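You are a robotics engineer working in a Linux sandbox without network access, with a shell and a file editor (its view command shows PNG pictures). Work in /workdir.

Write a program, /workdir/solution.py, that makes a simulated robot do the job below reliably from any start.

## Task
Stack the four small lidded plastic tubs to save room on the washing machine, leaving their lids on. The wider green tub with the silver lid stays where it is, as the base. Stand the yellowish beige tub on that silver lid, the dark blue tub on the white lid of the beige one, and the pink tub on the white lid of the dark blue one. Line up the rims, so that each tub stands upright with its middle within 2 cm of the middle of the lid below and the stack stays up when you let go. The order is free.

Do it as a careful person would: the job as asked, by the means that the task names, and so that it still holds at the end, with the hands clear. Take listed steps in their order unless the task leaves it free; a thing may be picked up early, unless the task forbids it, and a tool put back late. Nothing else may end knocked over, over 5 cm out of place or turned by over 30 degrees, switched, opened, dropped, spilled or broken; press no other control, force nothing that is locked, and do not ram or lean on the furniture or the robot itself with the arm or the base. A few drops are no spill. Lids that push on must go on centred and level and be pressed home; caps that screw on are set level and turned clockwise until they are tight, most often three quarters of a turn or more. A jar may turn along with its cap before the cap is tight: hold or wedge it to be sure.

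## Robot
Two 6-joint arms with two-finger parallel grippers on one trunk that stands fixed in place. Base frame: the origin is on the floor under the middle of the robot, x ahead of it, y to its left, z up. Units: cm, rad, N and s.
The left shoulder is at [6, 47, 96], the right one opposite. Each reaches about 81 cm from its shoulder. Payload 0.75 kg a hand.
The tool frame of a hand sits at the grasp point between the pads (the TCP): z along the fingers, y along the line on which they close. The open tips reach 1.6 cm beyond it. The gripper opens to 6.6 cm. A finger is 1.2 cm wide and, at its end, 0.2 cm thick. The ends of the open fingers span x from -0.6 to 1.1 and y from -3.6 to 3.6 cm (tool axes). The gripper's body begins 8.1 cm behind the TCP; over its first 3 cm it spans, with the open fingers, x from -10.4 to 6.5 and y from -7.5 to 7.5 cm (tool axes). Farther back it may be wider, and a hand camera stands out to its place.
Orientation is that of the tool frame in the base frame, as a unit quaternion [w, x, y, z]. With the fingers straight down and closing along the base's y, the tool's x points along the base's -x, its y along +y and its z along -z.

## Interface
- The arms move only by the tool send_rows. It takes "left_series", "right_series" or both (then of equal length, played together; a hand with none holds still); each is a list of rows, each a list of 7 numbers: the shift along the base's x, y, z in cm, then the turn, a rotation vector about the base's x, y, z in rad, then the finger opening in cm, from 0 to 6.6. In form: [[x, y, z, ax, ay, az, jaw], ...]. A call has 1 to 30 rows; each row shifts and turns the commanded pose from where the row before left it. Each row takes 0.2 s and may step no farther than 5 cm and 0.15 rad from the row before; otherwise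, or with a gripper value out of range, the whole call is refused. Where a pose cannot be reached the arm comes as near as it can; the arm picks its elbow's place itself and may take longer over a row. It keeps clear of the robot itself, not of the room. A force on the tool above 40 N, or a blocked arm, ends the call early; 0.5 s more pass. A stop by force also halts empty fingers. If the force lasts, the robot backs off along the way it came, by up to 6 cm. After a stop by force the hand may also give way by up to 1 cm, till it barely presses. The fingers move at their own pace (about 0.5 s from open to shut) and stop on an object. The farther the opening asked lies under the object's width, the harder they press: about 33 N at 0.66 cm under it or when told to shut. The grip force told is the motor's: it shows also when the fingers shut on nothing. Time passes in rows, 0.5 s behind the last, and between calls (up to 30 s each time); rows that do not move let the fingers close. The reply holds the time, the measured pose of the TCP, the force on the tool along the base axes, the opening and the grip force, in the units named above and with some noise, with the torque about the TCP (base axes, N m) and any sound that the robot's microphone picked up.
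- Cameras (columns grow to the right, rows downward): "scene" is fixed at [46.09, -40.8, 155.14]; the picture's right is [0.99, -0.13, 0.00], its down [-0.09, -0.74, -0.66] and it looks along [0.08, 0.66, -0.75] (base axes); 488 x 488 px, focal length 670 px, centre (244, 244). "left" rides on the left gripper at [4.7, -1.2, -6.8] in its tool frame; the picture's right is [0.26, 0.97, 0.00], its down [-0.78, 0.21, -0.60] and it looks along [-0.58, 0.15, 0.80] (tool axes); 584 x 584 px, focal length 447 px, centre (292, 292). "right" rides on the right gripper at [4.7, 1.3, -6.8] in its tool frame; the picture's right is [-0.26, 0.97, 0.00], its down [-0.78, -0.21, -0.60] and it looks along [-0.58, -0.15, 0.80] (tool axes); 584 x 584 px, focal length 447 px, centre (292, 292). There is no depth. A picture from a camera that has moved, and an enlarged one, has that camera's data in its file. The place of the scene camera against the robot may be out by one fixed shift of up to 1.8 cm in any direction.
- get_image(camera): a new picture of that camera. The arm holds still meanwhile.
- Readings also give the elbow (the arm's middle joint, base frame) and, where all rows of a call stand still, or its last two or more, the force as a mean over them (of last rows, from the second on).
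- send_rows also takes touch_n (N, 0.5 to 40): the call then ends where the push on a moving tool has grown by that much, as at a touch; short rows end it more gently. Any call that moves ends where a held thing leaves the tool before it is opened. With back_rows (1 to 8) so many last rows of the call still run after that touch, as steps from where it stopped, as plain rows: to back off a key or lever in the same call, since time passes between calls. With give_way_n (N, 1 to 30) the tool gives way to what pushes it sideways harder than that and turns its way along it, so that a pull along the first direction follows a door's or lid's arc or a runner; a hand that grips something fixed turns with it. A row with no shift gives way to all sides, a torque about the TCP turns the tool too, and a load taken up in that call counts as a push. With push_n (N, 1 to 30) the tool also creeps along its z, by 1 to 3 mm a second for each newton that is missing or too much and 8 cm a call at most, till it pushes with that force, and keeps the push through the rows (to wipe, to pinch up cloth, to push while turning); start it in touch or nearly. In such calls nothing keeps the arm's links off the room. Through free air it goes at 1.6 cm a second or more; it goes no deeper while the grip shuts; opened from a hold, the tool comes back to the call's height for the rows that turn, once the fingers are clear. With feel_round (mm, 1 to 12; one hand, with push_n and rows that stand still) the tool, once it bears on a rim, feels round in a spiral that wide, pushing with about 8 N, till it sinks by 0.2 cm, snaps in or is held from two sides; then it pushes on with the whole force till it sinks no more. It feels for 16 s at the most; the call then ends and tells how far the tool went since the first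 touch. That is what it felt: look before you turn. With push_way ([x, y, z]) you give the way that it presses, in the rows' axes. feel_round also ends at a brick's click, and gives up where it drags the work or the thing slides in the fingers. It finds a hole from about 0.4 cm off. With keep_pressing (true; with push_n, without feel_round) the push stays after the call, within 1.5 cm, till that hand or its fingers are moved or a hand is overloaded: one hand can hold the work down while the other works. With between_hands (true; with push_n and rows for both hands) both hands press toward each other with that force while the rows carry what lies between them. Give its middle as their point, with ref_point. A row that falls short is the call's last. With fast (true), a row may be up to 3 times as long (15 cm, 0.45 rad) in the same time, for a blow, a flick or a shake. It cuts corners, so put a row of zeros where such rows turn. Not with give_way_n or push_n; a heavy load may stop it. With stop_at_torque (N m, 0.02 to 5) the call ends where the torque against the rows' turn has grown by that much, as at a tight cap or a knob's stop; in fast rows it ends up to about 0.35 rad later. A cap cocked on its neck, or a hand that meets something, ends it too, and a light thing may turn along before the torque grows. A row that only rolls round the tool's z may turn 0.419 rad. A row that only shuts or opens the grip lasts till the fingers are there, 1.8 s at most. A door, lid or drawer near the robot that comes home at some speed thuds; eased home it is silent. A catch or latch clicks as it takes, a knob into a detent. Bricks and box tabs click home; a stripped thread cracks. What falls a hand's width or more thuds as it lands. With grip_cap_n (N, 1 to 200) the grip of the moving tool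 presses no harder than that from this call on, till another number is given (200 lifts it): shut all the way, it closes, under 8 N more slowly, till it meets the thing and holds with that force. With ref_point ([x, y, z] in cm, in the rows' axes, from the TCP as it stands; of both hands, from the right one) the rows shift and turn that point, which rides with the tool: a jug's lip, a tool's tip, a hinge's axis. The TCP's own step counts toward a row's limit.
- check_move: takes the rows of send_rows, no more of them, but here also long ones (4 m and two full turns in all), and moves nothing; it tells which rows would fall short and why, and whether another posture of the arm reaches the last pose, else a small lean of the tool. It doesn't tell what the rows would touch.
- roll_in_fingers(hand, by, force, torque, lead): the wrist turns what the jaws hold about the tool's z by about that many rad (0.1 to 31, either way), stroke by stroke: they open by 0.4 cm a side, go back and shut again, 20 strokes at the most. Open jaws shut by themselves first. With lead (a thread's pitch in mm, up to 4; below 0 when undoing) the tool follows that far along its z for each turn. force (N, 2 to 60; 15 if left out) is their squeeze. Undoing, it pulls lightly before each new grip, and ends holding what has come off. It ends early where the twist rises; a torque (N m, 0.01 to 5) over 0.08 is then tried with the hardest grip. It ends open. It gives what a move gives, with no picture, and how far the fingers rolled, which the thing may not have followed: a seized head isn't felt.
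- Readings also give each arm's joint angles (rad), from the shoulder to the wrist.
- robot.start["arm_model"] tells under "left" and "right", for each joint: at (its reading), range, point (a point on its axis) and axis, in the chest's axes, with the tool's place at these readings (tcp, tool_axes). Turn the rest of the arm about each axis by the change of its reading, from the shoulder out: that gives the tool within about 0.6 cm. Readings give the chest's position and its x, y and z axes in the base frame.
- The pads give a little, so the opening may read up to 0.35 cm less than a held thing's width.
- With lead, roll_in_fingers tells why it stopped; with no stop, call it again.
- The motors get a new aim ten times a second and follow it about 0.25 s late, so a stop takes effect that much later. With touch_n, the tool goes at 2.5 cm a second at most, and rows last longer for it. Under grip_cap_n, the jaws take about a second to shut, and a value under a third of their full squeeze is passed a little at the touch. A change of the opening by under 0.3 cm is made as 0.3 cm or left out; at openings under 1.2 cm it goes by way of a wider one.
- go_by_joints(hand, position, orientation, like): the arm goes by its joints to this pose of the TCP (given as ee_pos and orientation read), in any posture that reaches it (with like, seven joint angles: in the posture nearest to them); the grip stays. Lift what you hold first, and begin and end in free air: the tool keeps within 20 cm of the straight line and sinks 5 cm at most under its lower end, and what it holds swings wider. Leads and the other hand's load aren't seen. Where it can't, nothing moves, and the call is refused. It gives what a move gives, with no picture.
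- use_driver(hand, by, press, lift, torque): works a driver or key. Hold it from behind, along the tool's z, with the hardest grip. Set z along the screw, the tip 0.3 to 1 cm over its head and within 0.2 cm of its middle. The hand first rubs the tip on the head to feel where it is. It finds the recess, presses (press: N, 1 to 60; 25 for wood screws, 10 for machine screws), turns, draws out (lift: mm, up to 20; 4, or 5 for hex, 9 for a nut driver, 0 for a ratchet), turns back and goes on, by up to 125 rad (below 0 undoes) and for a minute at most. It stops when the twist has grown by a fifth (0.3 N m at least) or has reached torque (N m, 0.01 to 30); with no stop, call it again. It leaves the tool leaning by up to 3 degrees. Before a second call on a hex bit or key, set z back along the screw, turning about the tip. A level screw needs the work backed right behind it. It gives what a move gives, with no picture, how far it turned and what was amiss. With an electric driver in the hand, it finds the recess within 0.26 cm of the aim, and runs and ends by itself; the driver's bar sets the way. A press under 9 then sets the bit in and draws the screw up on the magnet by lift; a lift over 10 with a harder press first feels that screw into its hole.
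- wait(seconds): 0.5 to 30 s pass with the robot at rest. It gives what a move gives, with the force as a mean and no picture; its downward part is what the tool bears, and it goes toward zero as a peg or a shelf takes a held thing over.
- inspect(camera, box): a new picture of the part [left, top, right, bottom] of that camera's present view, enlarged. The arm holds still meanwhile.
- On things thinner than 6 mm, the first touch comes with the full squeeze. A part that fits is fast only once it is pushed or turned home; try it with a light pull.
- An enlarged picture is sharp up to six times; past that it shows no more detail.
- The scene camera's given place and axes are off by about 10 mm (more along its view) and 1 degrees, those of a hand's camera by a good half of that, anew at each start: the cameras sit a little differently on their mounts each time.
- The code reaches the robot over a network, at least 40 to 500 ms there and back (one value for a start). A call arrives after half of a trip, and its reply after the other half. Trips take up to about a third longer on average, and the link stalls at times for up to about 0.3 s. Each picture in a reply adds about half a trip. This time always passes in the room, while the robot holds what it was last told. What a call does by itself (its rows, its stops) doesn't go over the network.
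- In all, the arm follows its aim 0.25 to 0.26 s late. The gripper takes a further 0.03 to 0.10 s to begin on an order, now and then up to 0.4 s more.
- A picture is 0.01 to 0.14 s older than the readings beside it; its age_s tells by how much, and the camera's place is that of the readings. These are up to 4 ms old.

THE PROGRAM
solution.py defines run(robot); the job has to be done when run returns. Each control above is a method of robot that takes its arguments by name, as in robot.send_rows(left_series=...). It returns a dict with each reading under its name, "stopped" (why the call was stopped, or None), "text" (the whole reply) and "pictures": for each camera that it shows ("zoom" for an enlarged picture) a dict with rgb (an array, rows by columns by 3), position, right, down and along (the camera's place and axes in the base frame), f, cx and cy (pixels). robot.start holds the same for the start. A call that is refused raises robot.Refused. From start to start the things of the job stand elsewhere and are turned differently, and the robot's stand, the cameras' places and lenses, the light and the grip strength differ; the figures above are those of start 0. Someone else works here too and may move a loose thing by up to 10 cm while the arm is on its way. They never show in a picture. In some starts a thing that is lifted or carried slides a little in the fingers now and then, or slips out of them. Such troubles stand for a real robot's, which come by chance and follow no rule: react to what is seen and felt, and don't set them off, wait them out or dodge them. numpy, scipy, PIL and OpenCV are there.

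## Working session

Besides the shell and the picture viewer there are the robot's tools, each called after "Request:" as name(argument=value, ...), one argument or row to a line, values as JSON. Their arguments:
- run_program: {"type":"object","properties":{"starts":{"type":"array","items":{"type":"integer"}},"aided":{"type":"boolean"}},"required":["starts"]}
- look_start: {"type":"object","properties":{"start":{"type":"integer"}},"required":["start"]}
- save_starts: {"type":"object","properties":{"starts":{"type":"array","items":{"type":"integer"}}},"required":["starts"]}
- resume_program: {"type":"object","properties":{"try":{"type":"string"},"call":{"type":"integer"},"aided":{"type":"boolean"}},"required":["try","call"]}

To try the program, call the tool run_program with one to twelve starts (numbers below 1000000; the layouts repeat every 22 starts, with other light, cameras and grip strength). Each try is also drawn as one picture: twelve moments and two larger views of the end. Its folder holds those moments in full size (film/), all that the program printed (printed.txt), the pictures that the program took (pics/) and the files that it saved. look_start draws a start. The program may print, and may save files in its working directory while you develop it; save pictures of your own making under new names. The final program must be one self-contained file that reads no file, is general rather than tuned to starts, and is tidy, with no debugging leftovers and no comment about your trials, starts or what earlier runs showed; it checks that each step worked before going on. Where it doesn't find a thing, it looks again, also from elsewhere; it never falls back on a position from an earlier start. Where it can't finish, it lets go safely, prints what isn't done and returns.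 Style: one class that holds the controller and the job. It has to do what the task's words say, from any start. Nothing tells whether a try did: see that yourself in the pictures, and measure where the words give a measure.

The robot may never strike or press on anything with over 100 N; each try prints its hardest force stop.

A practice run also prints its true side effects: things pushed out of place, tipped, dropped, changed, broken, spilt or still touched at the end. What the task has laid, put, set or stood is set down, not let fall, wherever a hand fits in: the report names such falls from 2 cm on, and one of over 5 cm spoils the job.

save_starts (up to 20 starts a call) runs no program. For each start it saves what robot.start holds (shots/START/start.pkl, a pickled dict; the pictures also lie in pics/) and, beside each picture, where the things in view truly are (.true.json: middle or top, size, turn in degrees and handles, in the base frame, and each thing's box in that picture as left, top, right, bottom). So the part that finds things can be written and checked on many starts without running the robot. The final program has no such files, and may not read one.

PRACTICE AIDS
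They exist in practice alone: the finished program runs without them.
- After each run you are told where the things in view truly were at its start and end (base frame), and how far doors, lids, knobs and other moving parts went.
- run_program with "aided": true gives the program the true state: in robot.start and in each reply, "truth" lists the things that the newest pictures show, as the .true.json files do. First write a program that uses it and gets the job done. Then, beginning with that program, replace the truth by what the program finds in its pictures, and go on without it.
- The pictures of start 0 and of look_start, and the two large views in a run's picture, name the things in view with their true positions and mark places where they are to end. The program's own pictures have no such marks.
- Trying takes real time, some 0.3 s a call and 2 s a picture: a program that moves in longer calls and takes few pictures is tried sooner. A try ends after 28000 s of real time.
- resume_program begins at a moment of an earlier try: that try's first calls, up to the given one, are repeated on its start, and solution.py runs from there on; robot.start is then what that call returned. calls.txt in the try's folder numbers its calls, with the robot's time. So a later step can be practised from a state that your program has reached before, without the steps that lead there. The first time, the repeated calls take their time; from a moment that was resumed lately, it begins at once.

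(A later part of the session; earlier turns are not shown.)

```bash
cd /workdir/dev; sed -n 800,1200p main.py; cat tail.py; cat build.sh
```

```text
        span = np.linalg.norm((self.middle() - arm.shoulder)[:2])
        way = turn(UP * swing * -np.sign(arm.shoulder[1])) @ outward(arm, self.middle())
        ground = arm.shoulder * (1, 1, 0) + way * np.clip(span - distance, 26, 76 - distance)
        return ground + UP * (self.table().position[2] + 24)

    def peer(self, arm, swing):
        """Look from a lookout, with the fingers straight down, at where this arm passes on its way to the tubs."""
        spot, target = self.lookout(arm, 35.0, swing) + 2 * UP, self.lookout(arm, 18.0, -0.1)
        angles = self.solve(arm, self.angles(arm), TCP, spot, upward(0.0), 12)
        pose, wanted = arm_pose(arm, angles), target - spot
        ahead = -pose.axes[:, 0]
        angles[ROLL] += np.arctan2(np.cross(ahead, wanted)[2], ahead[:2] @ wanted[:2]) * pose.gain[5, ROLL]
        self.follow(arm, [angles], 3.0)
        return self.look(arm)

    def park(self, arm):
        spot = self.lookout(arm)
        if np.linalg.norm(self.tool(arm).position - spot) > 3:
            self.move(arm, [spot], upward(0.4), pace=2.5)

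    # ------------------------------------------------------------ planning

    def slack(self, arm, positions, tilt):
        """By how much the farthest of these places of the TCP lies within reach."""
        span = np.linalg.norm((positions - arm.shoulder)[..., :2], axis=-1) - arm.hand * np.sin(tilt)
        return arm.reach - np.hypot(span, positions[..., 2] - arm.shoulder[2] + arm.hand * np.cos(tilt)).max()

    def clearance(self, points, ignore):
        """How near these points come to the other things."""
        cells = np.round(points - self.room.corner).astype(int).reshape(-1, 3)
        least = self.room.distance[tuple(np.clip(cells, 0, np.array(self.room.distance.shape) - 1).T)].min()
        for name in set(self.tubs) - {ignore}:
            offset = points - self.foot(name)
            beside = np.linalg.norm(offset[..., :2], axis=-1) - TUBS[name].radius
            least = min(least, np.maximum(beside, offset[..., 2] - TUBS[name].height).min())
        return least

    def swept(self, arm, waypoints, tilt):
        """The points that the gripper passes through as its TCP follows the waypoints."""
        positions = along_path(waypoints, 2.5)
        ahead = outward(arm, positions)[:, None]
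        x, y, z = self.gripper.T[..., None]
        return (positions[:, None] + ahead * (z * np.sin(tilt) - x * np.cos(tilt)) + np.cross(UP, ahead) * y
                - UP * (x * np.sin(tilt) + z * np.cos(tilt)))

    def way_in(self, arm, grip):
        """Waypoints from the lookout down to a grip."""
        behind = grip + STAND_OFF * (SLOPE * UP - outward(arm, grip))
        return [self.lookout(arm), behind + HOVER * UP, behind, grip]

    def carrying_height(self, name, start, goal):
        """The least height at which a tub's foot passes clear of everything from above start to above goal."""
        ring = TUBS[name].radius * np.array([[np.cos(a), np.sin(a), 0] for a in np.arange(0, 6.2, 0.52)])
        for height in max(start[2], goal[2] + HOVER) + np.arange(0, 24, 1.5):
            line = along_path([np.append(start[:2], height), np.append(goal[:2], height)], 1.5)
            if self.clearance(line[:, None] + ring, name) > 2.0 and height > start[2] + 2.0:
                break
        return height

    def plan_leg(self, name, goal, base):
        """The least risky arm and tilt to take a tub's foot to goal, which is on base or on the table."""
        best, start, lift = Record(risk=np.inf), self.foot(name), TUBS[name].grip * UP
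        height = self.carrying_height(name, start, goal)
        for arm in self.arms.values():
            over = [np.append(foot[:2], height) + lift for foot in (start, goal)]
            waypoints = np.array([*self.way_in(arm, start + lift), *over, *self.way_in(arm, goal + lift)[::-1]])
            for tilt in TILTS:
                taking, carrying = self.slack(arm, start + lift, tilt), self.slack(arm, waypoints, tilt)
                risk = (1 + ((tilt - 0.7) / 0.45) ** 4 + 0.5 * max(3.8 - taking, 0) + 0.2 * max(3.8 - carrying, 0)
                        + 2 * max(0.5 - carrying, 0))
                if carrying > -0.8 and risk < best.risk:
                    risk += 1.5 * max(1.8 - self.clearance(self.swept(arm, waypoints, tilt), name), 0) ** 2
                    if risk < best.risk:
                        best = Record(risk=risk, name=name, arm=arm, tilt=tilt, goal=goal, base=base, leeway=1 if base else 2)
        return best

    def stopovers(self, name):
        """Places to stand a tub for a while, each with the tub whose lid it is: None for the table."""
        spots = [np.append(spot, self.table().position[2]) for spot in self.spots]
        places = [(spot, None) for spot in spots if self.clearance(spot + np.outer([1, 4], UP), name) > 6.0]
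        lids = [(self.top(other), other) for other in self.waiting(name)[1:] if self.uppermost(other) == other]
        return [place for place in lids + places if np.linalg.norm(place[0] - self.foot(name)) > 3.0]

    def waiting(self, name):
        """This tub and those that come after it in the stack."""
        return list(TUBS)[list(TUBS).index(name):]

    def plan(self, name, base):
        """The next leg: this tub's way onto its base, or a tub's way to a stopover if that makes it much safer."""
        if base is None:
            legs = [self.plan_leg(name, place, None) for place, support in self.stopovers(name) if not support]
            return min(legs, key=lambda leg: leg.risk, default=Record(risk=np.inf))
        best = self.plan_leg(name, self.top(base), base)
        least = best.risk - self.detours[name]
        for mover in [other for other in self.waiting(name) if self.uppermost(other) == other and least > 2.8]:
            tub, home = self.tubs[mover], self.tubs[mover].position
            for place, support in self.stopovers(mover):
                tub.position = home + place - self.foot(mover)
                onward = self.plan_leg(name, self.top(base), base).risk + (1.5 if support else 0.5)
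                tub.position = home
                if onward + 1 < least:
                    leg = self.plan_leg(mover, place, support)
                    if leg.risk + onward < least:
                        best, least = leg, leg.risk + onward
        return best

    # ------------------------------------------------------------ the job

    def survey(self):
        """Look over the top from several places, farther about while a tub is missing, and map the other things."""
        views = []
        for swings in ((-0.15, -0.5, 0.25), (-0.8, 0.55)):
            for arm in self.arms.values():
                tool = self.tool(arm)
                self.move(arm, [tool.position + UP * max(WASHER_HEIGHT + 25 - tool.position[2], 0)], UP @ tool.axes)
                views += [self.peer(arm, swing) for swing in swings]
                self.park(arm)
                views.append(self.look(arm))
            missing = self.lost | set(TUBS).difference(*(view.seen for view in views))
            if not missing:
                self.map_room(views)
                return
        raise Setback(f"cannot find the {' and the '.join(sorted(missing))} tub")

    def offset(self, name, base):
        """How far a tub stands from the middle of the lid of base; endless if it does not stand on it."""
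        on_base = not self.lost & {name, base} and self.tubs[name].support == base
        return np.linalg.norm((self.foot(name) - self.foot(base))[:2]) if on_base else np.inf

    def uppermost(self, name):
        above = [other for other, tub in self.tubs.items() if tub.support == name]
        return self.uppermost(above[0]) if above else name

    def next_transfer(self):
        """The tub to take next and its base (None to clear it out of the way), or None when all is stacked."""
        for base, name in zip(TUBS, list(TUBS)[1:]):
            if self.offset(name, base) > LINED_UP:
                for blocker in (self.uppermost(name), self.uppermost(base)):
                    if blocker not in (name, base):
                        return blocker, None
                return name, base
        return None

    def pick(self, leg):
        """Bring the open fingers round the tub from behind and above, steered by the hand camera, and shut them."""
        arm, name, up, lift = leg.arm, leg.name, upward(leg.tilt), TUBS[leg.name].grip * UP
        planned = {other: self.foot(other) for other in self.tubs}

        def aim(back):
            for other, foot in planned.items():
                if other in self.lost or np.linalg.norm(self.foot(other) - foot) > 1.5:
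                    raise Setback(f"the {other} tub is not where it was")
            return self.foot(name) + lift + back * (SLOPE * UP - unit(np.cross(self.tool(arm).axes[:, 1], UP)))

        self.move(arm, [self.way_in(arm, planned[name] + lift)[1]], up)
        self.look(self.other(arm))
        self.look(arm)
        for back, sideways, along in ((STAND_OFF, 0.4, 1.0), (3.0, 0.12, 0.6), (0.0, 0.2, 0.4)):
            for _ in range(3):
                self.move(arm, [aim(back)], up, pace=0.7)
                self.loosen(name, [0.15, 0.15, 0, 0, 0, 0])
                seen = any(name in self.look(viewer).seen for viewer in (arm, self.other(arm)))
                miss = aim(back) - self.tool(arm).position
                if seen and abs(miss @ self.tool(arm).axes[:, 1]) < sideways and np.linalg.norm(miss) < along:
                    break
            if not seen or np.linalg.norm(miss) > 2 * along:
                raise Setback(f"the fingers do not get round the {name} tub")
        arm.origin = Record(name=name, arm=arm, goal=self.foot(name), base=self.tubs[name].support, leeway=3)
        self.set_jaw(arm, 0.0)
        self.hold(arm, name)

    def see_held(self, arm):
        """Feel that the tub is still in the fingers, and see how it sits there. False if it is not seen."""
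        if self.width(arm) < HOLDING:
            raise Setback(f"the {arm.held} tub is not in the fingers")
        self.loosen(arm.held, [0.1, 0.1, 0.1, 0.015, 0.015, 0])
        return arm.held in self.look(arm).seen

    def check_hold(self, arm):
        seen = self.see_held(arm)
        foot, axis = self.hold_on(arm)
        if not seen or np.linalg.norm(foot + axis * TUBS[arm.held].grip) > MOST_SLIDE:
            raise Setback(f"the {arm.held} tub has slid in the fingers")

    def bring(self, arm, waypoints, pace):
        """Take the held tub's foot along the waypoints, upright."""
        foot, axis = self.hold_on(arm)
        self.move(arm, waypoints, axis, foot, pace)

    def lift(self, leg):
        """Raise the gripped tub straight up, and see that it comes along."""
        self.check_hold(leg.arm)
        start = self.foot(leg.name)
        for height, pace in ((start[2] + 2, 0.7), (self.carrying_height(leg.name, start, leg.goal), 1.2)):
            self.bring(leg.arm, [np.append(start[:2], height)], pace)
            self.check_hold(leg.arm)

    def landing(self, leg):
        """Where the held tub is to stand, how it and the joints go for each cm that it sinks onto that place, and
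        by how much it has to lean to get there."""
        arm, goal = leg.arm, self.top(leg.base) if leg.base else leg.goal
        foot, axis = self.hold_on(arm)
        frame = attach(self.tool(arm, self.solve(arm, self.angles(arm), foot, goal + HOVER * UP, axis, 12)), foot)
        lean = np.linalg.norm((frame.axes @ axis)[:2])
        if lean > 0.13 * leg.leeway:
            raise Setback(f"the place for the {leg.name} tub is out of reach")
        way = frame.gain[:3, self.part[arm.side + " joints"]] @ sinking(1, 1)
        return Record(goal=goal, way=way / -way[2], step=sinking(1, 1) / -way[2], lean=lean)

    def carry(self, leg):
        """Take the held tub across and down to just over its place."""
        landing, start = self.landing(leg), self.foot(leg.name)
        hover = landing.goal - HOVER * landing.way
        height = self.carrying_height(leg.name, start, landing.goal)
        waypoints = [np.append(start[:2], height)] * bool(height > start[2] + 0.8) + [np.append(hover[:2], height)]
        self.bring(leg.arm, waypoints + [hover] * bool(height > hover[2] + 1.0), 1.6)

    def set_down(self, leg):
        """Line the held tub up under the other hand's camera, lower it till it is seen or felt to stand, let go."""
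        arm, name, stalls = leg.arm, leg.name, 0
        for attempt in range(16):
            seen = self.see_held(arm)
            self.look(self.other(arm))
            if leg is not arm.origin and (not seen or leg.base in self.lost):
                raise Setback(f"the {name} tub or its place is lost from sight")
            landing, tolerance = self.landing(leg), leg.leeway * (1 + attempt / 5)
            height = self.foot(name)[2] - landing.goal[2]
            miss = np.linalg.norm(self.foot(name) + height * landing.way - landing.goal)
            lean = np.linalg.norm(self.pose(name).axes[:2, 2]) - landing.lean
            if miss > 3.0:
                self.carry(leg)
            elif seen and (miss > min(0.35 * tolerance, 1.2) or lean > 0.05 * tolerance):
                self.bring(arm, [landing.goal - HOVER * landing.way], 1.0)
                stalls = 0
            elif (seen and height < (0.7 if stalls else 0.15)) or (stalls > 1 and leg is arm.origin):
                return self.let_go(arm)
            elif stalls > 2:
                break
            else:
                depth = max(height - 1.0 if height > 1.8 else height + 0.3, 0.8) if seen else 1.0
                level = self.tool(arm).position[2]
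                self.follow(arm, [self.angles(arm) + depth * landing.step], 0.3, free=False)
                stalls = stalls + 1 if level - self.tool(arm).position[2] < 0.45 * depth else 0
        raise Setback(f"the {name} tub does not get down onto its place")

    def let_go(self, arm):
        """Open the fingers and draw them back. The tub stands where it was held, or below if it has slipped out."""
        name, foot, slipped = arm.held, self.foot(arm.held), self.width(arm) < HOLDING
        self.set_jaw(arm, OPEN)
        arm.held = None
        self.stand(name, foot, 3.0 if slipped else 0.5)
        self.back_out(arm)

    def back_out(self, arm):
        """Draw the open fingers up and back from what is between them."""
        angles = self.angles(arm)
        away = angles - sinking(0.13, 0.02) + 0.2 * np.eye(6)[WRIST]
        self.follow(arm, in_arches([angles, away]), 0.8, free=False)

    def transfer(self, name, base):
        """Do the next leg of what it takes to get this tub onto its base."""
        leg = self.plan(name, base)
        if leg.risk > 12:
            raise Setback(f"there is no safe way to take the {name} tub")
        self.pick(leg)
        self.lift(leg)
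        self.carry(leg)
        self.set_down(leg)
        self.detours[name] += (leg.name, leg.base) != (name, base)

    def clear_hands(self):
        """Put back what a hand still holds, and take both hands out of the way, open."""
        for arm in self.arms.values():
            if arm.held and self.width(arm) < HOLDING:
                self.lost.add(arm.held)
                self.let_go(arm)
            elif arm.held:
                if np.linalg.norm(self.foot(arm.held) - arm.origin.goal) > HOVER + 1:
                    self.carry(arm.origin)
                self.set_down(arm.origin)
            elif self.clearance(self.tool(arm).position[None], None) < 2.5:
                self.set_jaw(arm, OPEN)
                self.back_out(arm)
            self.park(arm)

    def take_stock(self):
        """See all the tubs, with the hands out of the way."""
        if self.room:
            self.clear_hands()
        if not self.room or set(TUBS).difference(*(self.look(arm).seen for arm in self.arms.values())) or self.lost:
            self.survey()

    def give_up(self):
        """Put down what is still held, and say what is not done."""
        for _ in range(3 if self.room else 0):
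            try:
                self.clear_hands()
                break
            except (Setback, self.robot.Refused) as setback:
                print(f"Setback: {setback}.")
        for base, name in zip(TUBS, list(TUBS)[1:]):
            if self.offset(name, base) > LINED_UP:
                print(f"Not done: the {name} tub does not stand in the middle of the {base} tub's lid.")

    def run(self):
        for _ in range(MOST_ROUNDS):
            try:
                self.take_stock()
                transfer = self.next_transfer()
                if transfer is None:
                    offsets = (f"{self.offset(name, base):.1f}" for base, name in zip(TUBS, list(TUBS)[1:]))
                    print(f"The tubs are stacked, {', '.join(offsets)} cm off the middles of the lids below.")
                    return
                self.transfer(*transfer)
            except (Setback, self.robot.Refused) as setback:
                print(f"Setback: {setback}.")
        self.give_up()


def run(robot):
    TubStacker(robot).run()


# ================= development tail =================
import pickle as _pk, traceback as _tb, time as _time
_N={'green':'clay mask','beige':'body butter','blue':'night cream','pink':'sugar scrub'}
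class _Rec:
    def __init__(s,robot):
        s._r=robot; s.start=robot.start; s.Refused=robot.Refused; s.log=[('start',{},robot.start)]; s.lines=[]; s.truth={}
        s.note(robot.start)
    def note(s,rep):
        s.fresh={t['name']:t for t in rep.get('truth',[]) or []}; s.truth.update(s.fresh)
    def say(s,*a): s.lines.append('[%d] '%(len(s.log)-1)+' '.join(str(x) for x in a))
    def __getattr__(s,name):
        f=getattr(s._r,name)
        def g(**k):
            try: rep=f(**k)
            except Exception as e:
                s.log.append((name,k,{'refused':str(e)})); s.say('REFUSED',name,e); raise
            s.log.append((name,k,rep)); s.note(rep)
            if rep.get('stopped'): s.say('STOP',rep['stopped'],'|',[l for l in rep['text'].split('\n') if not l.startswith(('left_','right_','chest','left j','right j','stopped'))])
            return rep
        return g
def _r(v,n=2): return np.round(np.asarray(v,float),n).tolist()
_print=print
def print(*a):
    _print(*a)
    if _R: _R[0].say('PRINT',*a)
_R=[]
class _Dbg(TubStacker):
    def study(s,arm,picture):
        camera=arm.side
        s._fits=[]
        v=super().study(arm,picture); out=[]
        for n in v.seen:
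            p=s.pose(n); T=s.robot.fresh; a,b=T.get(_N[n]+' jar'),T.get(_N[n]+' lid'); e=''
            if b: e=' e'+str(_r(p.position+p.axes[:,2]*(TUBS[n].height-0.7)-b['centre'],1))+(' tilt%s'%b['tilt'] if b['tilt'] else '')
            out.append(f"{n}{e}" if e and n not in s._moved() else f"{n}{_r(p.position,1)}{e}")
        s.robot.say('look',camera,'; '.join(sorted(out)),'|',' '.join(s._fits),'LOST %s'%sorted(s.lost) if s.lost else '')
        for a in s.arms.values():
            if a.held and a.held in v.seen:
                f,ax=s.hold_on(a); s.robot.say('    hold',_r(f+ax*TUBS[a.held].grip),'tilt',_r(np.degrees(np.arctan2(-ax[0],-ax[2])),1),'side',_r(np.degrees(ax[1]),1),'lean',_r(np.degrees(s.pose(a.held).axes[:2,2]),1),'w',s.readings[a.side+'_width'])
        return v
    def _moved(s): return [a.held for a in s.arms.values()]+[n for n in TUBS if any(f.startswith(n[:2]+'*') for f in s._fits)]
    def take_fit(s,view,name,fit,limit):
        m=s.compare_tub(view,name,fit)[0]
        ok=super().take_fit(view,name,fit,limit)
        s._fits.append('%s%s(%.2f %.2f %.2f d%.2f a%.1f)'%('' if ok else 'REJ:',name[:2]+('*' if limit<25 else ''),fit.score,fit.edges,fit.seen,np.linalg.norm(m[:3]),np.degrees(np.linalg.norm(m[3:]))))
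        return ok
    def measure_mount(s,view):
        ok=super().measure_mount(view); s.robot.say('mount',view.arm.side,ok); return ok
    def move(s,arm,waypoints,up,point=TCP,*a,**k):
        try: super().move(arm,waypoints,up,point,*a,**k)
        finally:
            f=attach(s.tool(arm),point); d=f.position-waypoints[-1]; o=outward(arm,f.position)
            s.robot.say('move',arm.side,'t',s.readings['t'],_r(waypoints[-1],1),'err(rad,lat,z)',_r([d@o,d@np.cross(UP,o),d[2]]),'lean',_r(np.degrees((f.axes@up)[:2]),1),'q',_r(s.angles(arm)),'F',s.readings[arm.side+'_force'],'w',s.readings[arm.side+'_width'])
    def follow(s,arm,path,*a,**k):
        import inspect as _i
        try: super().follow(arm,path,*a,**k)
        finally:
            if _i.stack()[1].function!='move':
                f=s.tool(arm); d=f.position-s.tool(arm,path[-1]).position; o=outward(arm,f.position)
                s.robot.say('joint',arm.side,'t',s.readings['t'],_r(f.position,1),'err',_r([d@o,d@np.cross(UP,o),d[2]]),'q',_r(s.angles(arm)),'F',s.readings[arm.side+'_force'],'w',s.readings[arm.side+'_width'])
    def set_jaw(s,arm,o):
        super().set_jaw(arm,o); s.robot.say('jaw',arm.side,o,s.readings[arm.side+'_width'],s.readings[arm.side+'_gripper_force'],'F',s.readings[arm.side+'_force'])
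    def plan(s,name,base):
        t=_time.time(); l=super().plan(name,base)
        if l.risk<99: s.robot.say('PLAN',name,base,':',l.name,'->',l.base,l.arm.side,'tilt',_r(np.degrees(l.tilt),0),'risk',_r(l.risk),'goal',_r(l.goal,1),'cpu',_r(_time.time()-t,1))
        return l
def run(robot):
    r=_Rec(robot); _R.append(r); job=_Dbg(r)
    try: job.run()
    except Exception: r.say(_tb.format_exc()); print(_tb.format_exc()[-600:])
    finally:
        for a in job.arms.values(): r.say('lag',a.side,_r(np.degrees([a.sag,a.play])),'joints',_r(np.degrees(job.state[job.part[a.side+' joints']]),1))
        open('trace.txt','w').write('\n'.join(r.lines)+'\n'); _pk.dump(r.log,open('log.pkl','wb'))
    return job
cat /workdir/dev/main.py /workdir/dev/tail.py > /workdir/solution.py
```

Request:
run_program(
  starts=[0,6,14,11,18,1],
  aided=true,
)

```text
start 0: the program ran to its end; ended at 255 s after 166 calls; force stops 0; side effects: none; picture: runs/011_start0/film.png
truly, at the start (base frame, cm): body butter jar middle [62.3, -10.0, 87.5], turned 90.0 degrees; clay mask lid middle [64.3, 3.0, 89.8], turned 90.0 degrees; night cream jar middle [62.3, 16.0, 87.0], turned 90.0 degrees; body butter lid middle [62.3, -10.0, 90.8], turned 90.0 degrees; sugar scrub jar middle [52.3, -2.0, 87.0], turned 90.0 degrees; night cream lid middle [62.3, 16.0, 89.8], turned 90.0 degrees; dosing cup middle [51.9, -23.0, 88.5], turned 90.0 degrees; sugar scrub lid middle [52.3, -2.0, 89.8], turned 90.0 degrees; washing machine program dial middle [36.2, -4.5, 77.6], turned to -0.0 degrees (shut 0.0, open 315.0); washing machine power button middle [37.0, -20.0, 76.0], slid to -0.0 (shut 0.0, open 0.2); washing machine start button middle [37.0, -30.5, 76.0], slid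 to -0.0 (shut 0.0, open 0.2); washing machine soap drawer middle [45.3, 13.6, 77.0], slid to 0.0 (shut 0.0, open 20.0); tumble dryer start button middle [35.0, 32.5, 76.0], slid to -0.0 (shut 0.0, open 0.2); tumble dryer power button middle [35.0, 43.0, 76.0], slid to -0.0 (shut 0.0, open 0.2); clay mask jar middle [64.3, 3.0, 87.0], turned 90.0 degrees; jug of liquid wash middle [71.9, -23.0, 91.5], turned -90.0 degrees
truly, at the end (base frame, cm): body butter jar middle [64.1, 3.3, 93.0], turned 104.0 degrees; clay mask lid middle [64.3, 3.0, 89.8], turned 90.0 degrees; night cream jar middle [63.7, 3.4, 99.0], turned 90.0 degrees; body butter lid middle [64.1, 3.3, 96.3], turned 104.0 degrees; sugar scrub jar middle [63.5, 3.5, 104.4], turned 100.0 degrees; night cream lid middle [63.7, 3.4, 101.7], turned 90.0 degrees; dosing cup middle [51.9, -23.0, 88.5], turned 90.0 degrees; sugar scrub lid middle [63.5, 3.5, 107.2], turned 100.0 degrees; washing machine soap drawer middle [45.3, 13.6, 77.0], slid to 0.0 (shut 0.0, open 20.0); washing machine program dial middle [36.2, -4.5, 77.6], turned to -0.0 degrees (shut 0.0, open 315.0); clay mask jar middle [64.3, 3.0, 87.0], turned 90.0 degrees; jug of liquid wash middle [71.9, -23.0, 91.5], turned -90.0 degrees; glass cleaner spray trigger middle [80.6, 20.7, 107.5], turned to -0.0 degrees (shut 0.0, open 20.0); glass cleaner spray middle [80.6, 17.0, 98.5], turned -90.0 degrees; limescale remover spray trigger middle [80.6, 4.7, 107.5], turned to -0.0 degrees (shut 0.0, open 20.0)
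truly, parts that move: washing machine program dial turns from 0 (shut) to 315 (open) degrees: -0 at the start, -0 to -0 on the way, -0 at the end; washing machine power button slides from 0 (shut) to 2 (open) mm: -0 at the start, -0 to -0 on the way, -0 at the end; washing machine start button slides from 0 (shut) to 2 (open) mm: -0 at the start, -0 to -0 on the way, -0 at the end; washing machine soap drawer slides from 0 (shut) to 200 (open) mm: 0 at the start, 0 to 0 on the way, 0 at the end; tumble dryer start button slides from 0 (shut) to 2 (open) mm: -0 at the start, -0 to -0 on the way, -0 at the end; tumble dryer power button slides from 0 (shut) to 2 (open) mm: -0 at the start, -0 to -0 on the way, -0 at the end; tumble dryer program dial turns from 0 (shut) to 315 (open) degrees: -0 at the start, -0 to -0 on the way, -0 at the end; glass cleaner spray trigger turns from 0 (shut) to 20 (open) degrees: -0 at the start, -0 to -0 on the way, -0 at the end
The tubs are stacked, 0.4, 0.4, 0.2 cm off the middles of the lids below.

start 6: the program ran to its end; ended at 280 s after 156 calls; force stops 0; side effects: none; picture: runs/011_start6/film.png
truly, at the start (base frame, cm): body butter jar middle [63.5, -20.0, 87.5], turned 90.0 degrees; clay mask lid middle [65.5, -7.0, 89.8], turned 90.0 degrees; night cream jar middle [63.5, 6.0, 87.0], turned 90.0 degrees; body butter lid middle [63.5, -20.0, 90.8], turned 90.0 degrees; sugar scrub jar middle [53.5, -12.0, 87.0], turned 90.0 degrees; night cream lid middle [63.5, 6.0, 89.8], turned 90.0 degrees; washing machine soap drawer middle [45.3, 3.6, 77.0], slid to 0.0 (shut 0.0, open 20.0); sugar scrub lid middle [53.5, -12.0, 89.8], turned 90.0 degrees; tumble dryer start button middle [35.0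, 22.5, 76.0], slid to -0.0 (shut 0.0, open 0.2); washing machine program dial middle [36.2, -14.5, 77.6], turned to -0.0 degrees (shut 0.0, open 315.0); tumble dryer power button middle [35.0, 33.0, 76.0], slid to -0.0 (shut 0.0, open 0.2); clay mask jar middle [65.5, -7.0, 87.0], turned 90.0 degrees
truly, at the end (base frame, cm): body butter jar middle [65.5, -6.8, 93.0], turned 100.0 degrees; clay mask lid middle [65.5, -7.0, 89.8], turned 90.0 degrees; night cream jar middle [65.4, -6.9, 99.0], turned 67.0 degrees; body butter lid middle [65.5, -6.8, 96.3], turned 100.0 degrees; sugar scrub jar middle [65.1, -6.8, 104.4], turned 88.0 degrees; night cream lid middle [65.4, -6.9, 101.7], turned 67.0 degrees; dosing cup middle [53.1, -33.0, 88.5], turned 90.0 degrees; sugar scrub lid middle [65.1, -6.8, 107.2], turned 88.0 degrees; washing machine program dial middle [36.2, -14.5, 77.6], turned to -0.0 degrees (shut 0.0, open 315.0); washing machine soap drawer middle [45.3, 3.6, 77.0], slid to 0.0 (shut 0.0, open 20.0); clay mask jar middle [65.5, -7.0, 87.0], turned 90.0 degrees; jug of liquid wash middle [73.1, -33.0, 91.5], turned -90.0 degrees; glass cleaner spray trigger middle [80.6, 10.7, 107.5], turned to -0.0 degrees (shut 0.0, open 20.0); limescale remover spray trigger middle [80.6, -5.3, 107.5], turned to -0.0 degrees (shut 0.0, open 20.0); glass cleaner spray middle [80.6, 7.0, 98.5], turned -90.0 degrees; hand-wash bowl middle [74.6, 35.0, 90.1], turned 90.0 degrees
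truly, parts that move: washing machine soap drawer slides from 0 (shut) to 200 (open) mm: 0 at the start, 0 to 0 on the way, 0 at the end; tumble dryer start button slides from 0 (shut) to 2 (open) mm: -0 at the start, -0 to -0 on the way, -0 at the end; washing machine program dial turns from 0 (shut) to 315 (open) degrees: -0 at the start, -0 to -0 on the way, -0 at the end; tumble dryer power button slides from 0 (shut) to 2 (open) mm: -0 at the start, -0 to -0 on the way, -0 at the end; glass cleaner spray trigger turns from 0 (shut) to 20 (open) degrees: -0 at the start, -0 to -0 on the way, -0 at the end; washing machine power button slides from 0 (shut) to 2 (open) mm: -0 at the start, -0 to -0 on the way, -0 at the end; washing machine start button slides from 0 (shut) to 2 (open) mm: -0 at the start, -0 to -0 on the way, -0 at the end; limescale remover spray trigger turns from 0 (shut) to 20 (open) degrees: -0 at the start, -0 to -0 on the way, -0 at the end
The tubs are stacked, 0.2, 0.2, 0.3 cm off the middles of the lids below.

start 14: the program ran to its end; ended at 196 s after 117 calls; force stops 0; side effects: none; picture: runs/011_start14/film.png
truly, at the start (base frame, cm): body butter jar middle [50.1, -10.0, 87.5], turned 90.0 degrees; clay mask lid middle [52.1, 3.0, 89.8], turned 90.0 degrees; night cream jar middle [50.1, 16.0, 87.0], turned 90.0 degrees; body butter lid middle [50.1, -10.0, 90.8], turned 90.0 degrees; sugar scrub jar middle [40.1, -2.0, 87.0], turned 90.0 degrees; night cream lid middle [50.1, 16.0, 89.8], turned 90.0 degrees; sugar scrub lid middle [40.1, -2.0, 89.8], turned 90.0 degrees; clay mask jar middle [52.1, 3.0, 87.0], turned 90.0 degrees; washing machine soap drawer middle [45.3, 13.6, 77.0], slid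 to 0.0 (shut 0.0, open 20.0); tumble dryer start button middle [35.0, 32.5, 76.0], slid to -0.0 (shut 0.0, open 0.2); washing machine program dial middle [36.2, -4.5, 77.6], turned to -0.0 degrees (shut 0.0, open 315.0); tap spout middle [76.5, -70.0, 113.0], turned to 0.0 degrees (shut 0.0, open 60.0); dosing cup middle [39.7, -23.0, 88.5], turned 90.0 degrees
truly, at the end (base frame, cm): body butter jar middle [51.8, 2.9, 93.0], turned 95.0 degrees; clay mask lid middle [52.1, 3.0, 89.8], turned 90.0 degrees; night cream jar middle [51.9, 2.9, 99.0], turned 81.0 degrees; body butter lid middle [51.8, 2.9, 96.3], turned 95.0 degrees; sugar scrub jar middle [52.3, 3.0, 104.4], turned 102.0 degrees; night cream lid middle [51.9, 2.9, 101.7], turned 81.0 degrees; dosing cup middle [39.7, -23.0, 88.5], turned 90.0 degrees; sugar scrub lid middle [52.3, 3.0, 107.2], turned 102.0 degrees; washing machine power button middle [37.0, -20.0, 76.0], slid to -0.0 (shut 0.0, open 0.2); jug of liquid wash middle [59.7, -23.0, 91.5], turned -90.0 degrees; washing machine program dial middle [36.2, -4.5, 77.6], turned to -0.0 degrees (shut 0.0, open 315.0); washing machine soap drawer middle [45.3, 13.6, 77.0], slid to 0.0 (shut 0.0, open 20.0); clay mask jar middle [52.1, 3.0, 87.0], turned 90.0 degrees
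truly, parts that move: washing machine soap drawer slides from 0 (shut) to 200 (open) mm: 0 at the start, 0 to 0 on the way, 0 at the end; tumble dryer start button slides from 0 (shut) to 2 (open) mm: -0 at the start, -0 to -0 on the way, -0 at the end; washing machine program dial turns from 0 (shut) to 315 (open) degrees: -0 at the start, -0 to -0 on the way, -0 at the end; tap spout turns from 0 (shut) to 60 (open) degrees: 0 at the start, 0 to 0 on the way, 0 at the end; tumble dryer power button slides from 0 (shut) to 2 (open) mm: -0 at the start, -0 to -0 on the way, -0 at the end; washing machine power button slides from 0 (shut) to 2 (open) mm: -0 at the start, -0 to -0 on the way, -0 at the end; washing machine start button slides from 0 (shut) to 2 (open) mm: -0 at the start, -0 to -0 on the way, -0 at the end; limescale remover spray trigger turns from 0 (shut) to 20 (open) degrees: -0 at the start, -0 to -0 on the way, -0 at the end
The tubs are stacked, 0.3, 0.1, 0.3 cm off the middles of the lids below.

start 11: the program ran to its end; ended at 234 s after 148 calls; force stops 0; side effects: none; picture: runs/011_start11/film.png
truly, at the start (base frame, cm): body butter jar middle [60.1, -20.0, 87.5], turned 90.0 degrees; clay mask lid middle [62.1, -7.0, 89.8], turned 90.0 degrees; night cream jar middle [60.1, 6.0, 87.0], turned 90.0 degrees; body butter lid middle [60.1, -20.0, 90.8], turned 90.0 degrees; sugar scrub jar middle [50.1, -12.0, 87.0], turned 90.0 degrees; night cream lid middle [60.1, 6.0, 89.8], turned 90.0 degrees; sugar scrub lid middle [50.1, -12.0, 89.8], turned 90.0 degrees; washing machine soap drawer middle [45.3, 3.6, 77.0], slid to 0.0 (shut 0.0, open 20.0); tumble dryer start button middle [35.0, 22.5, 76.0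], slid to -0.0 (shut 0.0, open 0.2); dosing cup middle [49.7, -33.0, 88.5], turned 90.0 degrees; washing machine program dial middle [36.2, -14.5, 77.6], turned to -0.0 degrees (shut 0.0, open 315.0); tumble dryer power button middle [35.0, 33.0, 76.0], slid to -0.0 (shut 0.0, open 0.2); washing machine power button middle [37.0, -30.0, 76.0], slid to -0.0 (shut 0.0, open 0.2); clay mask jar middle [62.1, -7.0, 87.0], turned 90.0 degrees; washing machine start button middle [37.0, -40.5, 76.0], slid to -0.0 (shut 0.0, open 0.2)
truly, at the end (base frame, cm): body butter jar middle [62.1, -6.9, 93.0], turned 100.0 degrees; clay mask lid middle [62.1, -7.0, 89.8], turned 90.0 degrees; night cream jar middle [62.1, -6.9, 99.0], turned 70.0 degrees; body butter lid middle [62.1, -6.9, 96.3], turned 100.0 degrees; sugar scrub jar middle [61.8, -7.0, 104.4], turned 88.0 degrees; night cream lid middle [62.1, -6.9, 101.7], turned 70.0 degrees; dosing cup middle [49.7, -33.0, 88.5], turned 90.0 degrees; sugar scrub lid middle [61.8, -7.0, 107.2], turned 88.0 degrees; tumble dryer start button middle [35.0, 22.5, 76.0], slid to -0.0 (shut 0.0, open 0.2); washing machine soap drawer middle [45.3, 3.6, 77.0], slid to 0.0 (shut 0.0, open 20.0); clay mask jar middle [62.1, -7.0, 87.0], turned 90.0 degrees; jug of liquid wash middle [69.7, -33.0, 91.5], turned -90.0 degrees; glass cleaner spray trigger middle [80.6, 10.7, 107.5], turned to -0.0 degrees (shut 0.0, open 20.0)
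truly, parts that move: washing machine soap drawer slides from 0 (shut) to 200 (open) mm: 0 at the start, 0 to 0 on the way, 0 at the end; tumble dryer start button slides from 0 (shut) to 2 (open) mm: -0 at the start, -0 to -0 on the way, -0 at the end; washing machine program dial turns from 0 (shut) to 315 (open) degrees: -0 at the start, -0 to -0 on the way, -0 at the end; tumble dryer power button slides from 0 (shut) to 2 (open) mm: -0 at the start, -0 to -0 on the way, -0 at the end; washing machine power button slides from 0 (shut) to 2 (open) mm: -0 at the start, -0 to -0 on the way, -0 at the end; washing machine start button slides from 0 (shut) to 2 (open) mm: -0 at the start, -0 to -0 on the way, -0 at the end; glass cleaner spray trigger turns from 0 (shut) to 20 (open) degrees: -0 at the start, -0 to -0 on the way, -0 at the end; limescale remover spray trigger turns from 0 (shut) to 20 (open) degrees: -0 at the start, -0 to -0 on the way, -0 at the end
The tubs are stacked, 0.1, 0.1, 0.3 cm off the middles of the lids below.

start 18: the program ran to its end; ended at 331 s after 179 calls; force stops 0; side effects: none; picture: runs/011_start18/film.png
truly, at the start (base frame, cm): body butter jar middle [62.9, -10.0, 87.5], turned 90.0 degrees; clay mask lid middle [64.9, 3.0, 89.8], turned 90.0 degrees; night cream jar middle [62.9, 16.0, 87.0], turned 90.0 degrees; body butter lid middle [62.9, -10.0, 90.8], turned 90.0 degrees; sugar scrub jar middle [52.9, -2.0, 87.0], turned 90.0 degrees; night cream lid middle [62.9, 16.0, 89.8], turned 90.0 degrees; sugar scrub lid middle [52.9, -2.0, 89.8], turned 90.0 degrees; washing machine program dial middle [36.2, -4.5, 77.6], turned to -0.0 degrees (shut 0.0, open 315.0); washing machine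 soap drawer middle [45.3, 13.6, 77.0], slid to 0.0 (shut 0.0, open 20.0); tumble dryer start button middle [35.0, 32.5, 76.0], slid to -0.0 (shut 0.0, open 0.2); tap spout middle [76.5, -70.0, 113.0], turned to 0.0 degrees (shut 0.0, open 60.0); clay mask jar middle [64.9, 3.0, 87.0], turned 90.0 degrees
truly, at the end (base frame, cm): body butter jar middle [64.7, 3.6, 93.0], turned 117.0 degrees; clay mask lid middle [64.9, 3.0, 89.8], turned 90.0 degrees; night cream jar middle [64.6, 3.8, 99.0], turned 85.0 degrees; body butter lid middle [64.7, 3.6, 96.3], turned 117.0 degrees; sugar scrub jar middle [64.8, 4.1, 104.4], turned 102.0 degrees; night cream lid middle [64.6, 3.8, 101.7], turned 85.0 degrees; dosing cup middle [52.5, -23.0, 88.5], turned 90.0 degrees; sugar scrub lid middle [64.8, 4.1, 107.2], turned 102.0 degrees; clay mask jar middle [64.9, 3.0, 87.0], turned 90.0 degrees; jug of liquid wash middle [72.5, -23.0, 91.5], turned -90.0 degrees; glass cleaner spray trigger middle [80.6, 20.7, 107.5], turned to -0.0 degrees (shut 0.0, open 20.0); glass cleaner spray middle [80.6, 17.0, 98.5], turned -90.0 degrees; limescale remover spray trigger middle [80.6, 4.7, 107.5], turned to -0.0 degrees (shut 0.0, open 20.0)
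truly, parts that move: washing machine program dial turns from 0 (shut) to 315 (open) degrees: -0 at the start, -0 to -0 on the way, -0 at the end; washing machine soap drawer slides from 0 (shut) to 200 (open) mm: 0 at the start, 0 to 0 on the way, 0 at the end; tumble dryer start button slides from 0 (shut) to 2 (open) mm: -0 at the start, -0 to -0 on the way, -0 at the end; tap spout turns from 0 (shut) to 60 (open) degrees: 0 at the start, 0 to 0 on the way, 0 at the end; tumble dryer power button slides from 0 (shut) to 2 (open) mm: -0 at the start, -0 to -0 on the way, -0 at the end; glass cleaner spray trigger turns from 0 (shut) to 20 (open) degrees: -0 at the start, -0 to -0 on the way, -0 at the end; limescale remover spray trigger turns from 0 (shut) to 20 (open) degrees: -0 at the start, -0 to -0 on the way, -0 at the end; washing machine power button slides from 0 (shut) to 2 (open) mm: -0 at the start, -0 to -0 on the way, -0 at the end
Setback: the beige tub has slid in the fingers.
The tubs are stacked, 0.7, 0.2, 0.3 cm off the middles of the lids below.

start 1: the program ran to its end; ended at 223 s after 123 calls; force stops 0; side effects: none; picture: runs/011_start1/film.png
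truly, at the start (base frame, cm): body butter jar middle [55.0, -16.9, 87.5], turned 90.0 degrees; clay mask lid middle [57.0, -3.9, 89.8], turned 90.0 degrees; night cream jar middle [55.0, 9.1, 87.0], turned 90.0 degrees; body butter lid middle [55.0, -16.9, 90.8], turned 90.0 degrees; sugar scrub jar middle [45.0, -8.9, 87.0], turned 90.0 degrees; night cream lid middle [55.0, 9.1, 89.8], turned 90.0 degrees; sugar scrub lid middle [45.0, -8.9, 89.8], turned 90.0 degrees; washing machine program dial middle [36.2, -4.5, 77.6], turned to -0.0 degrees (shut 0.0, open 315.0); washing machine soap drawer middle [45.3, 13.6, 77.0], slid to 0.0 (shut 0.0, open 20.0); clay mask jar middle [57.0, -3.9, 87.0], turned 90.0 degrees; tumble dryer start button middle [35.0, 32.5, 76.0], slid to -0.0 (shut 0.0, open 0.2); dosing cup middle [44.6, -29.9, 88.5], turned 90.0 degrees
truly, at the end (base frame, cm): body butter jar middle [57.4, -4.2, 93.0], turned 98.0 degrees; clay mask lid middle [57.0, -3.9, 89.8], turned 90.0 degrees; night cream jar middle [57.1, -3.9, 99.0], turned 82.0 degrees; body butter lid middle [57.4, -4.2, 96.3], turned 98.0 degrees; sugar scrub jar middle [57.1, -3.8, 104.4], turned 84.0 degrees; night cream lid middle [57.1, -3.9, 101.7], turned 82.0 degrees; dosing cup middle [44.6, -29.9, 88.5], turned 90.0 degrees; sugar scrub lid middle [57.1, -3.8, 107.2], turned 84.0 degrees; washing machine power button middle [37.0, -20.0, 76.0], slid to -0.0 (shut 0.0, open 0.2); washing machine soap drawer middle [45.3, 13.6, 77.0], slid to 0.0 (shut 0.0, open 20.0); jug of liquid wash middle [64.6, -29.9, 91.5], turned -90.0 degrees; washing machine program dial middle [36.2, -4.5, 77.6], turned to -0.0 degrees (shut 0.0, open 315.0); clay mask jar middle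 [57.0, -3.9, 87.0], turned 90.0 degrees
truly, parts that move: washing machine program dial turns from 0 (shut) to 315 (open) degrees: -0 at the start, -0 to -0 on the way, -0 at the end; washing machine soap drawer slides from 0 (shut) to 200 (open) mm: 0 at the start, 0 to 0 on the way, 0 at the end; tumble dryer start button slides from 0 (shut) to 2 (open) mm: -0 at the start, -0 to -0 on the way, -0 at the end; tumble dryer program dial turns from 0 (shut) to 315 (open) degrees: -0 at the start, -0 to -0 on the way, -0 at the end; glass cleaner spray trigger turns from 0 (shut) to 20 (open) degrees: -0 at the start, -0 to -0 on the way, -0 at the end; tumble dryer power button slides from 0 (shut) to 2 (open) mm: -0 at the start, -0 to -0 on the way, -0 at the end; washing machine power button slides from 0 (shut) to 2 (open) mm: -0 at the start, -0 to -0 on the way, -0 at the end; washing machine start button slides from 0 (shut) to 2 (open) mm: -0 at the start, -0 to -0 on the way, -0 at the end
The tubs are stacked, 0.5, 0.4, 0.2 cm off the middles of the lids below.
```

View /workdir/runs/011_start18/film.png

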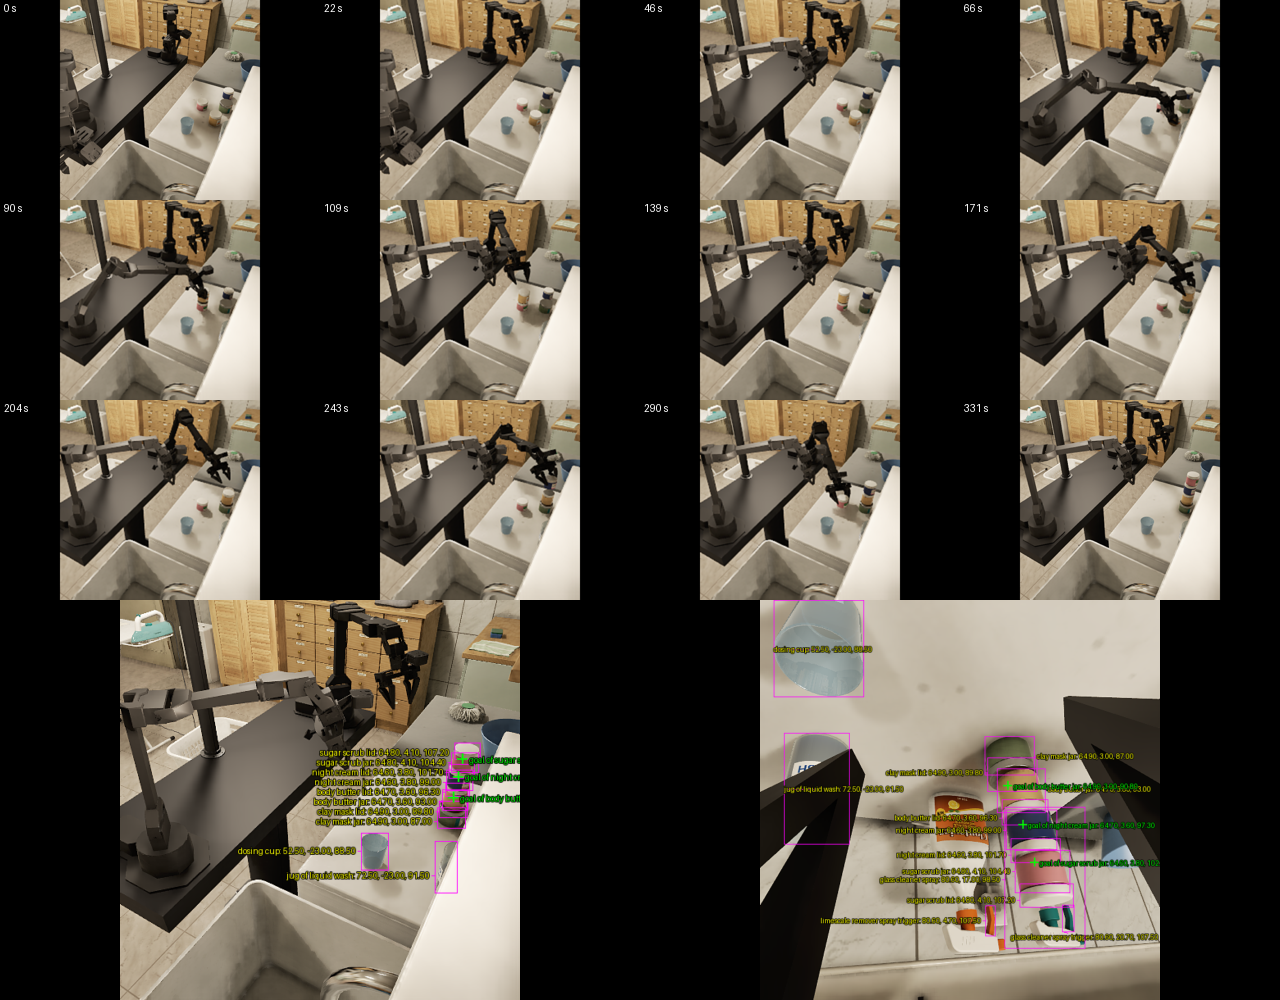

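```bash
cd /workdir/runs; for s in 0 6 14 11 18 1; do echo == $s; sed -e 's/\[[-0-9., ]*\] e\[/ e[/g' 011_start$s/trace.txt | grep -E 'PLAN|PRINT|STOP|LOST|REJ' | cut -c1-200; done; cd ../dev; export OMP_NUM_THREADS=1 OPENBLAS_NUM_THREADS=1; for s in 0 6 18; do python slides.py ../runs/011_start$s; done
```

```text
== 0
[4] look left beige e[-0.5, -0.2, -0.2]; blue e[-0.2, 0.2, -0.3]; green e[-0.3, 0.0, -0.3] | gr*(0.92 0.95 1.00 d1.90 a3.4) be*(0.94 0.96 0.56 d0.66 a1.2) bl*(0.76 0.99 1.00 d1.10 a0.9) LOST ['pink']
[20] PLAN beige green : beige -> pink right tilt 35.0 risk 2.64 goal [52.2, -0.8, 90.4] cpu 0.9
[52] PLAN beige green : beige -> green left tilt 59.0 risk 1.32 goal [64.1, 4.3, 90.3] cpu 0.0
[86] PLAN blue beige : blue -> beige left tilt 59.0 risk 1.92 goal [64.1, 4.5, 96.8] cpu 0.1
[124] PLAN pink blue : pink -> blue left tilt 59.0 risk 2.22 goal [63.7, 4.6, 102.3] cpu 0.1
[166] PRINT The tubs are stacked, 0.4, 0.4, 0.2 cm off the middles of the lids below.
== 6
[4] look left beige e[2.7, 2.7, -0.5]; blue e[1.2, 3.0, -0.5]; green e[1.8, 3.1, -0.5] | gr*(0.83 0.96 1.00 d1.59 a8.0) be*(0.87 0.83 1.00 d0.43 a0.5) bl*(0.78 0.97 1.00 d0.31 a1.0) LOST ['pink']
[20] PLAN beige green : beige -> green right tilt 53.0 risk 3.35 goal [66.1, -5.8, 90.4] cpu 2.0
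[52] PLAN blue beige : blue -> None left tilt 50.0 risk 1.02 goal [54.1, 7.2, 84.8] cpu 0.7
[88] PLAN blue beige : blue -> beige right tilt 59.0 risk 2.06 goal [65.8, -5.9, 96.8] cpu 0.0
[124] PLAN pink blue : pink -> blue right tilt 62.0 risk 2.38 goal [65.7, -6.1, 102.3] cpu 0.0
[156] PRINT The tubs are stacked, 0.2, 0.2, 0.3 cm off the middles of the lids below.
== 14
[4] look left beige e[1.4, 0.2, -0.4]; blue e[0.3, 0.4, -0.4]; green e[0.9, 0.3, -0.4] | gr*(0.86 0.91 1.00 d0.17 a1.1) be*(0.93 1.00 0.53 d0.37 a0.4) bl*(0.69 0.96 1.00 d0.97 a0.6) LOST ['pink']
[20] PLAN beige green : beige -> green right tilt 32.0 risk 2.7 goal [51.9, 2.4, 90.3] cpu 0.1
[55] PLAN blue beige : blue -> beige left tilt 53.0 risk 1.5 goal [51.5, 2.3, 96.8] cpu 0.1
[88] PLAN pink blue : pink -> blue left tilt 53.0 risk 1.5 goal [51.6, 2.4, 102.4] cpu 0.1
[117] PRINT The tubs are stacked, 0.3, 0.1, 0.3 cm off the middles of the lids below.
== 11
[4] look left beige e[-1.4, 0.0, -0.2]; blue e[-0.5, 0.0, -0.2]; green e[-1.0, 0.0, -0.2] | gr*(0.87 0.95 1.00 d0.82 a2.5) be*(0.95 0.96 0.52 d0.62 a1.8) bl*(0.86 0.98 1.00 d0.13 a0.3) LOST ['pink']
[20] PLAN beige green : beige -> green right tilt 41.0 risk 1.47 goal [62.2, -6.8, 90.4] cpu 0.1
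[51] PLAN blue beige : blue -> None left tilt 41.0 risk 1.0 goal [50.1, 6.2, 84.8] cpu 2.1
[83] PLAN blue beige : blue -> beige right tilt 56.0 risk 1.53 goal [62.0, -7.0, 96.8] cpu 0.1
[114] PLAN pink blue : pink -> blue right tilt 59.0 risk 1.72 goal [62.1, -7.0, 102.2] cpu 0.1
[148] PRINT The tubs are stacked, 0.1, 0.1, 0.3 cm off the middles of the lids below.
== 18
[20] PLAN beige green : beige -> pink right tilt 35.0 risk 3.2 goal [53.1, -1.9, 90.5] cpu 0.9
[50] PLAN beige green : beige -> green left tilt 59.0 risk 1.64 goal [65.1, 3.0, 90.6] cpu 0.0
[65] look left  | REJ:be(0.54 0.90 0.48 d3.60 a0.6) LOST ['beige']
[65] PRINT Setback: the beige tub has slid in the fingers.
[66] look left  | REJ:be(0.56 0.93 0.49 d3.56 a0.6) LOST ['beige']
[67] look right green e[0.2, 0.1, 0.1]; pink e[0.2, 0.0, 0.1] | gr(0.88 0.88 0.36 d0.07 a1.2) REJ:be(0.92 0.91 0.58 d3.15 a1.5) pi(0.90 0.96 1.00 d0.47 a0.5) LOST ['beige']
[69] look left beige e[0.1, 0.1, 0.2] tilt1 | REJ:be(0.70 0.83 0.51 d3.51 a0.6) be*(0.70 0.83 0.51 d3.51 a0.6) 
[75] PLAN beige green : beige -> green left tilt 59.0 risk 1.64 goal [65.1, 3.1, 90.6] cpu 0.0
[109] PLAN blue beige : blue -> beige left tilt 59.0 risk 2.16 goal [65.0, 3.7, 97.1] cpu 0.0
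[147] PLAN pink blue : pink -> blue left tilt 65.0 risk 2.64 goal [65.0, 3.9, 102.2] cpu 0.0
[179] PRINT The tubs are stacked, 0.7, 0.2, 0.3 cm off the middles of the lids below.
== 1
[4] look left beige e[2.6, -0.7, -0.3]; blue e[0.8, -0.0, -0.3]; green e[1.8, -0.2, -0.3] | gr*(0.90 0.94 1.00 d0.66 a2.7) be*(0.88 0.97 1.00 d1.79 a5.9) bl*(0.80 0.99 1.00 d0.67 a0.8) LOST ['pink']
[20] PLAN beige green : beige -> green right tilt 35.0 risk 1.39 goal [56.8, -4.1, 90.4] cpu 0.1
[56] PLAN blue beige : blue -> beige left tilt 59.0 risk 2.01 goal [57.1, -4.4, 96.8] cpu 0.0
[90] PLAN pink blue : pink -> blue right tilt 56.0 risk 1.53 goal [56.8, -4.1, 102.3] cpu 0.1
[123] PRINT The tubs are stacked, 0.5, 0.4, 0.2 cm off the middles of the lids below.
../runs/011_start0
   right beige @32 [38 z-0.5 h0.6 tilt0 w5.85] | open@48
   left beige @62 | open@80
   left blue @96 [100 z-0.0 h0.4 tilt1 w5.78] [102 z-0.3 h0.9 tilt4 w5.62] | open@118
   left pink @136 [140 z-0.0 h0.5 tilt0 w5.85] [152 z-0.5 h0.5 tilt2 w5.81] | open@161
../runs/011_start6
   right beige @30 | open@46
   left blue @67 | open@82
   right blue @102 | open@118
   right pink @134 | open@150
../runs/011_start18
   right beige @30 [36 z-0.3 h0.2 tilt1 w5.86] | open@46
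   left beige @60 [64 z-3.5 h0.5 tilt0 w5.89] | open@71
   left beige @87 [93 z-0.6 h0.3 tilt3 w5.83] | open@103
   left blue @119 [121 z-0.1 h0.4 tilt1 w5.83] [125 z-0.0 h0.9 tilt1 w5.83] [126 z-0.4 h0.7 tilt2 w5.83] [132 z-0.7 h0.8 tilt4 w5.83] | open@141
   left pink @157 [161 z-0.0 h0.9 tilt1 w5.83] | open@173
```

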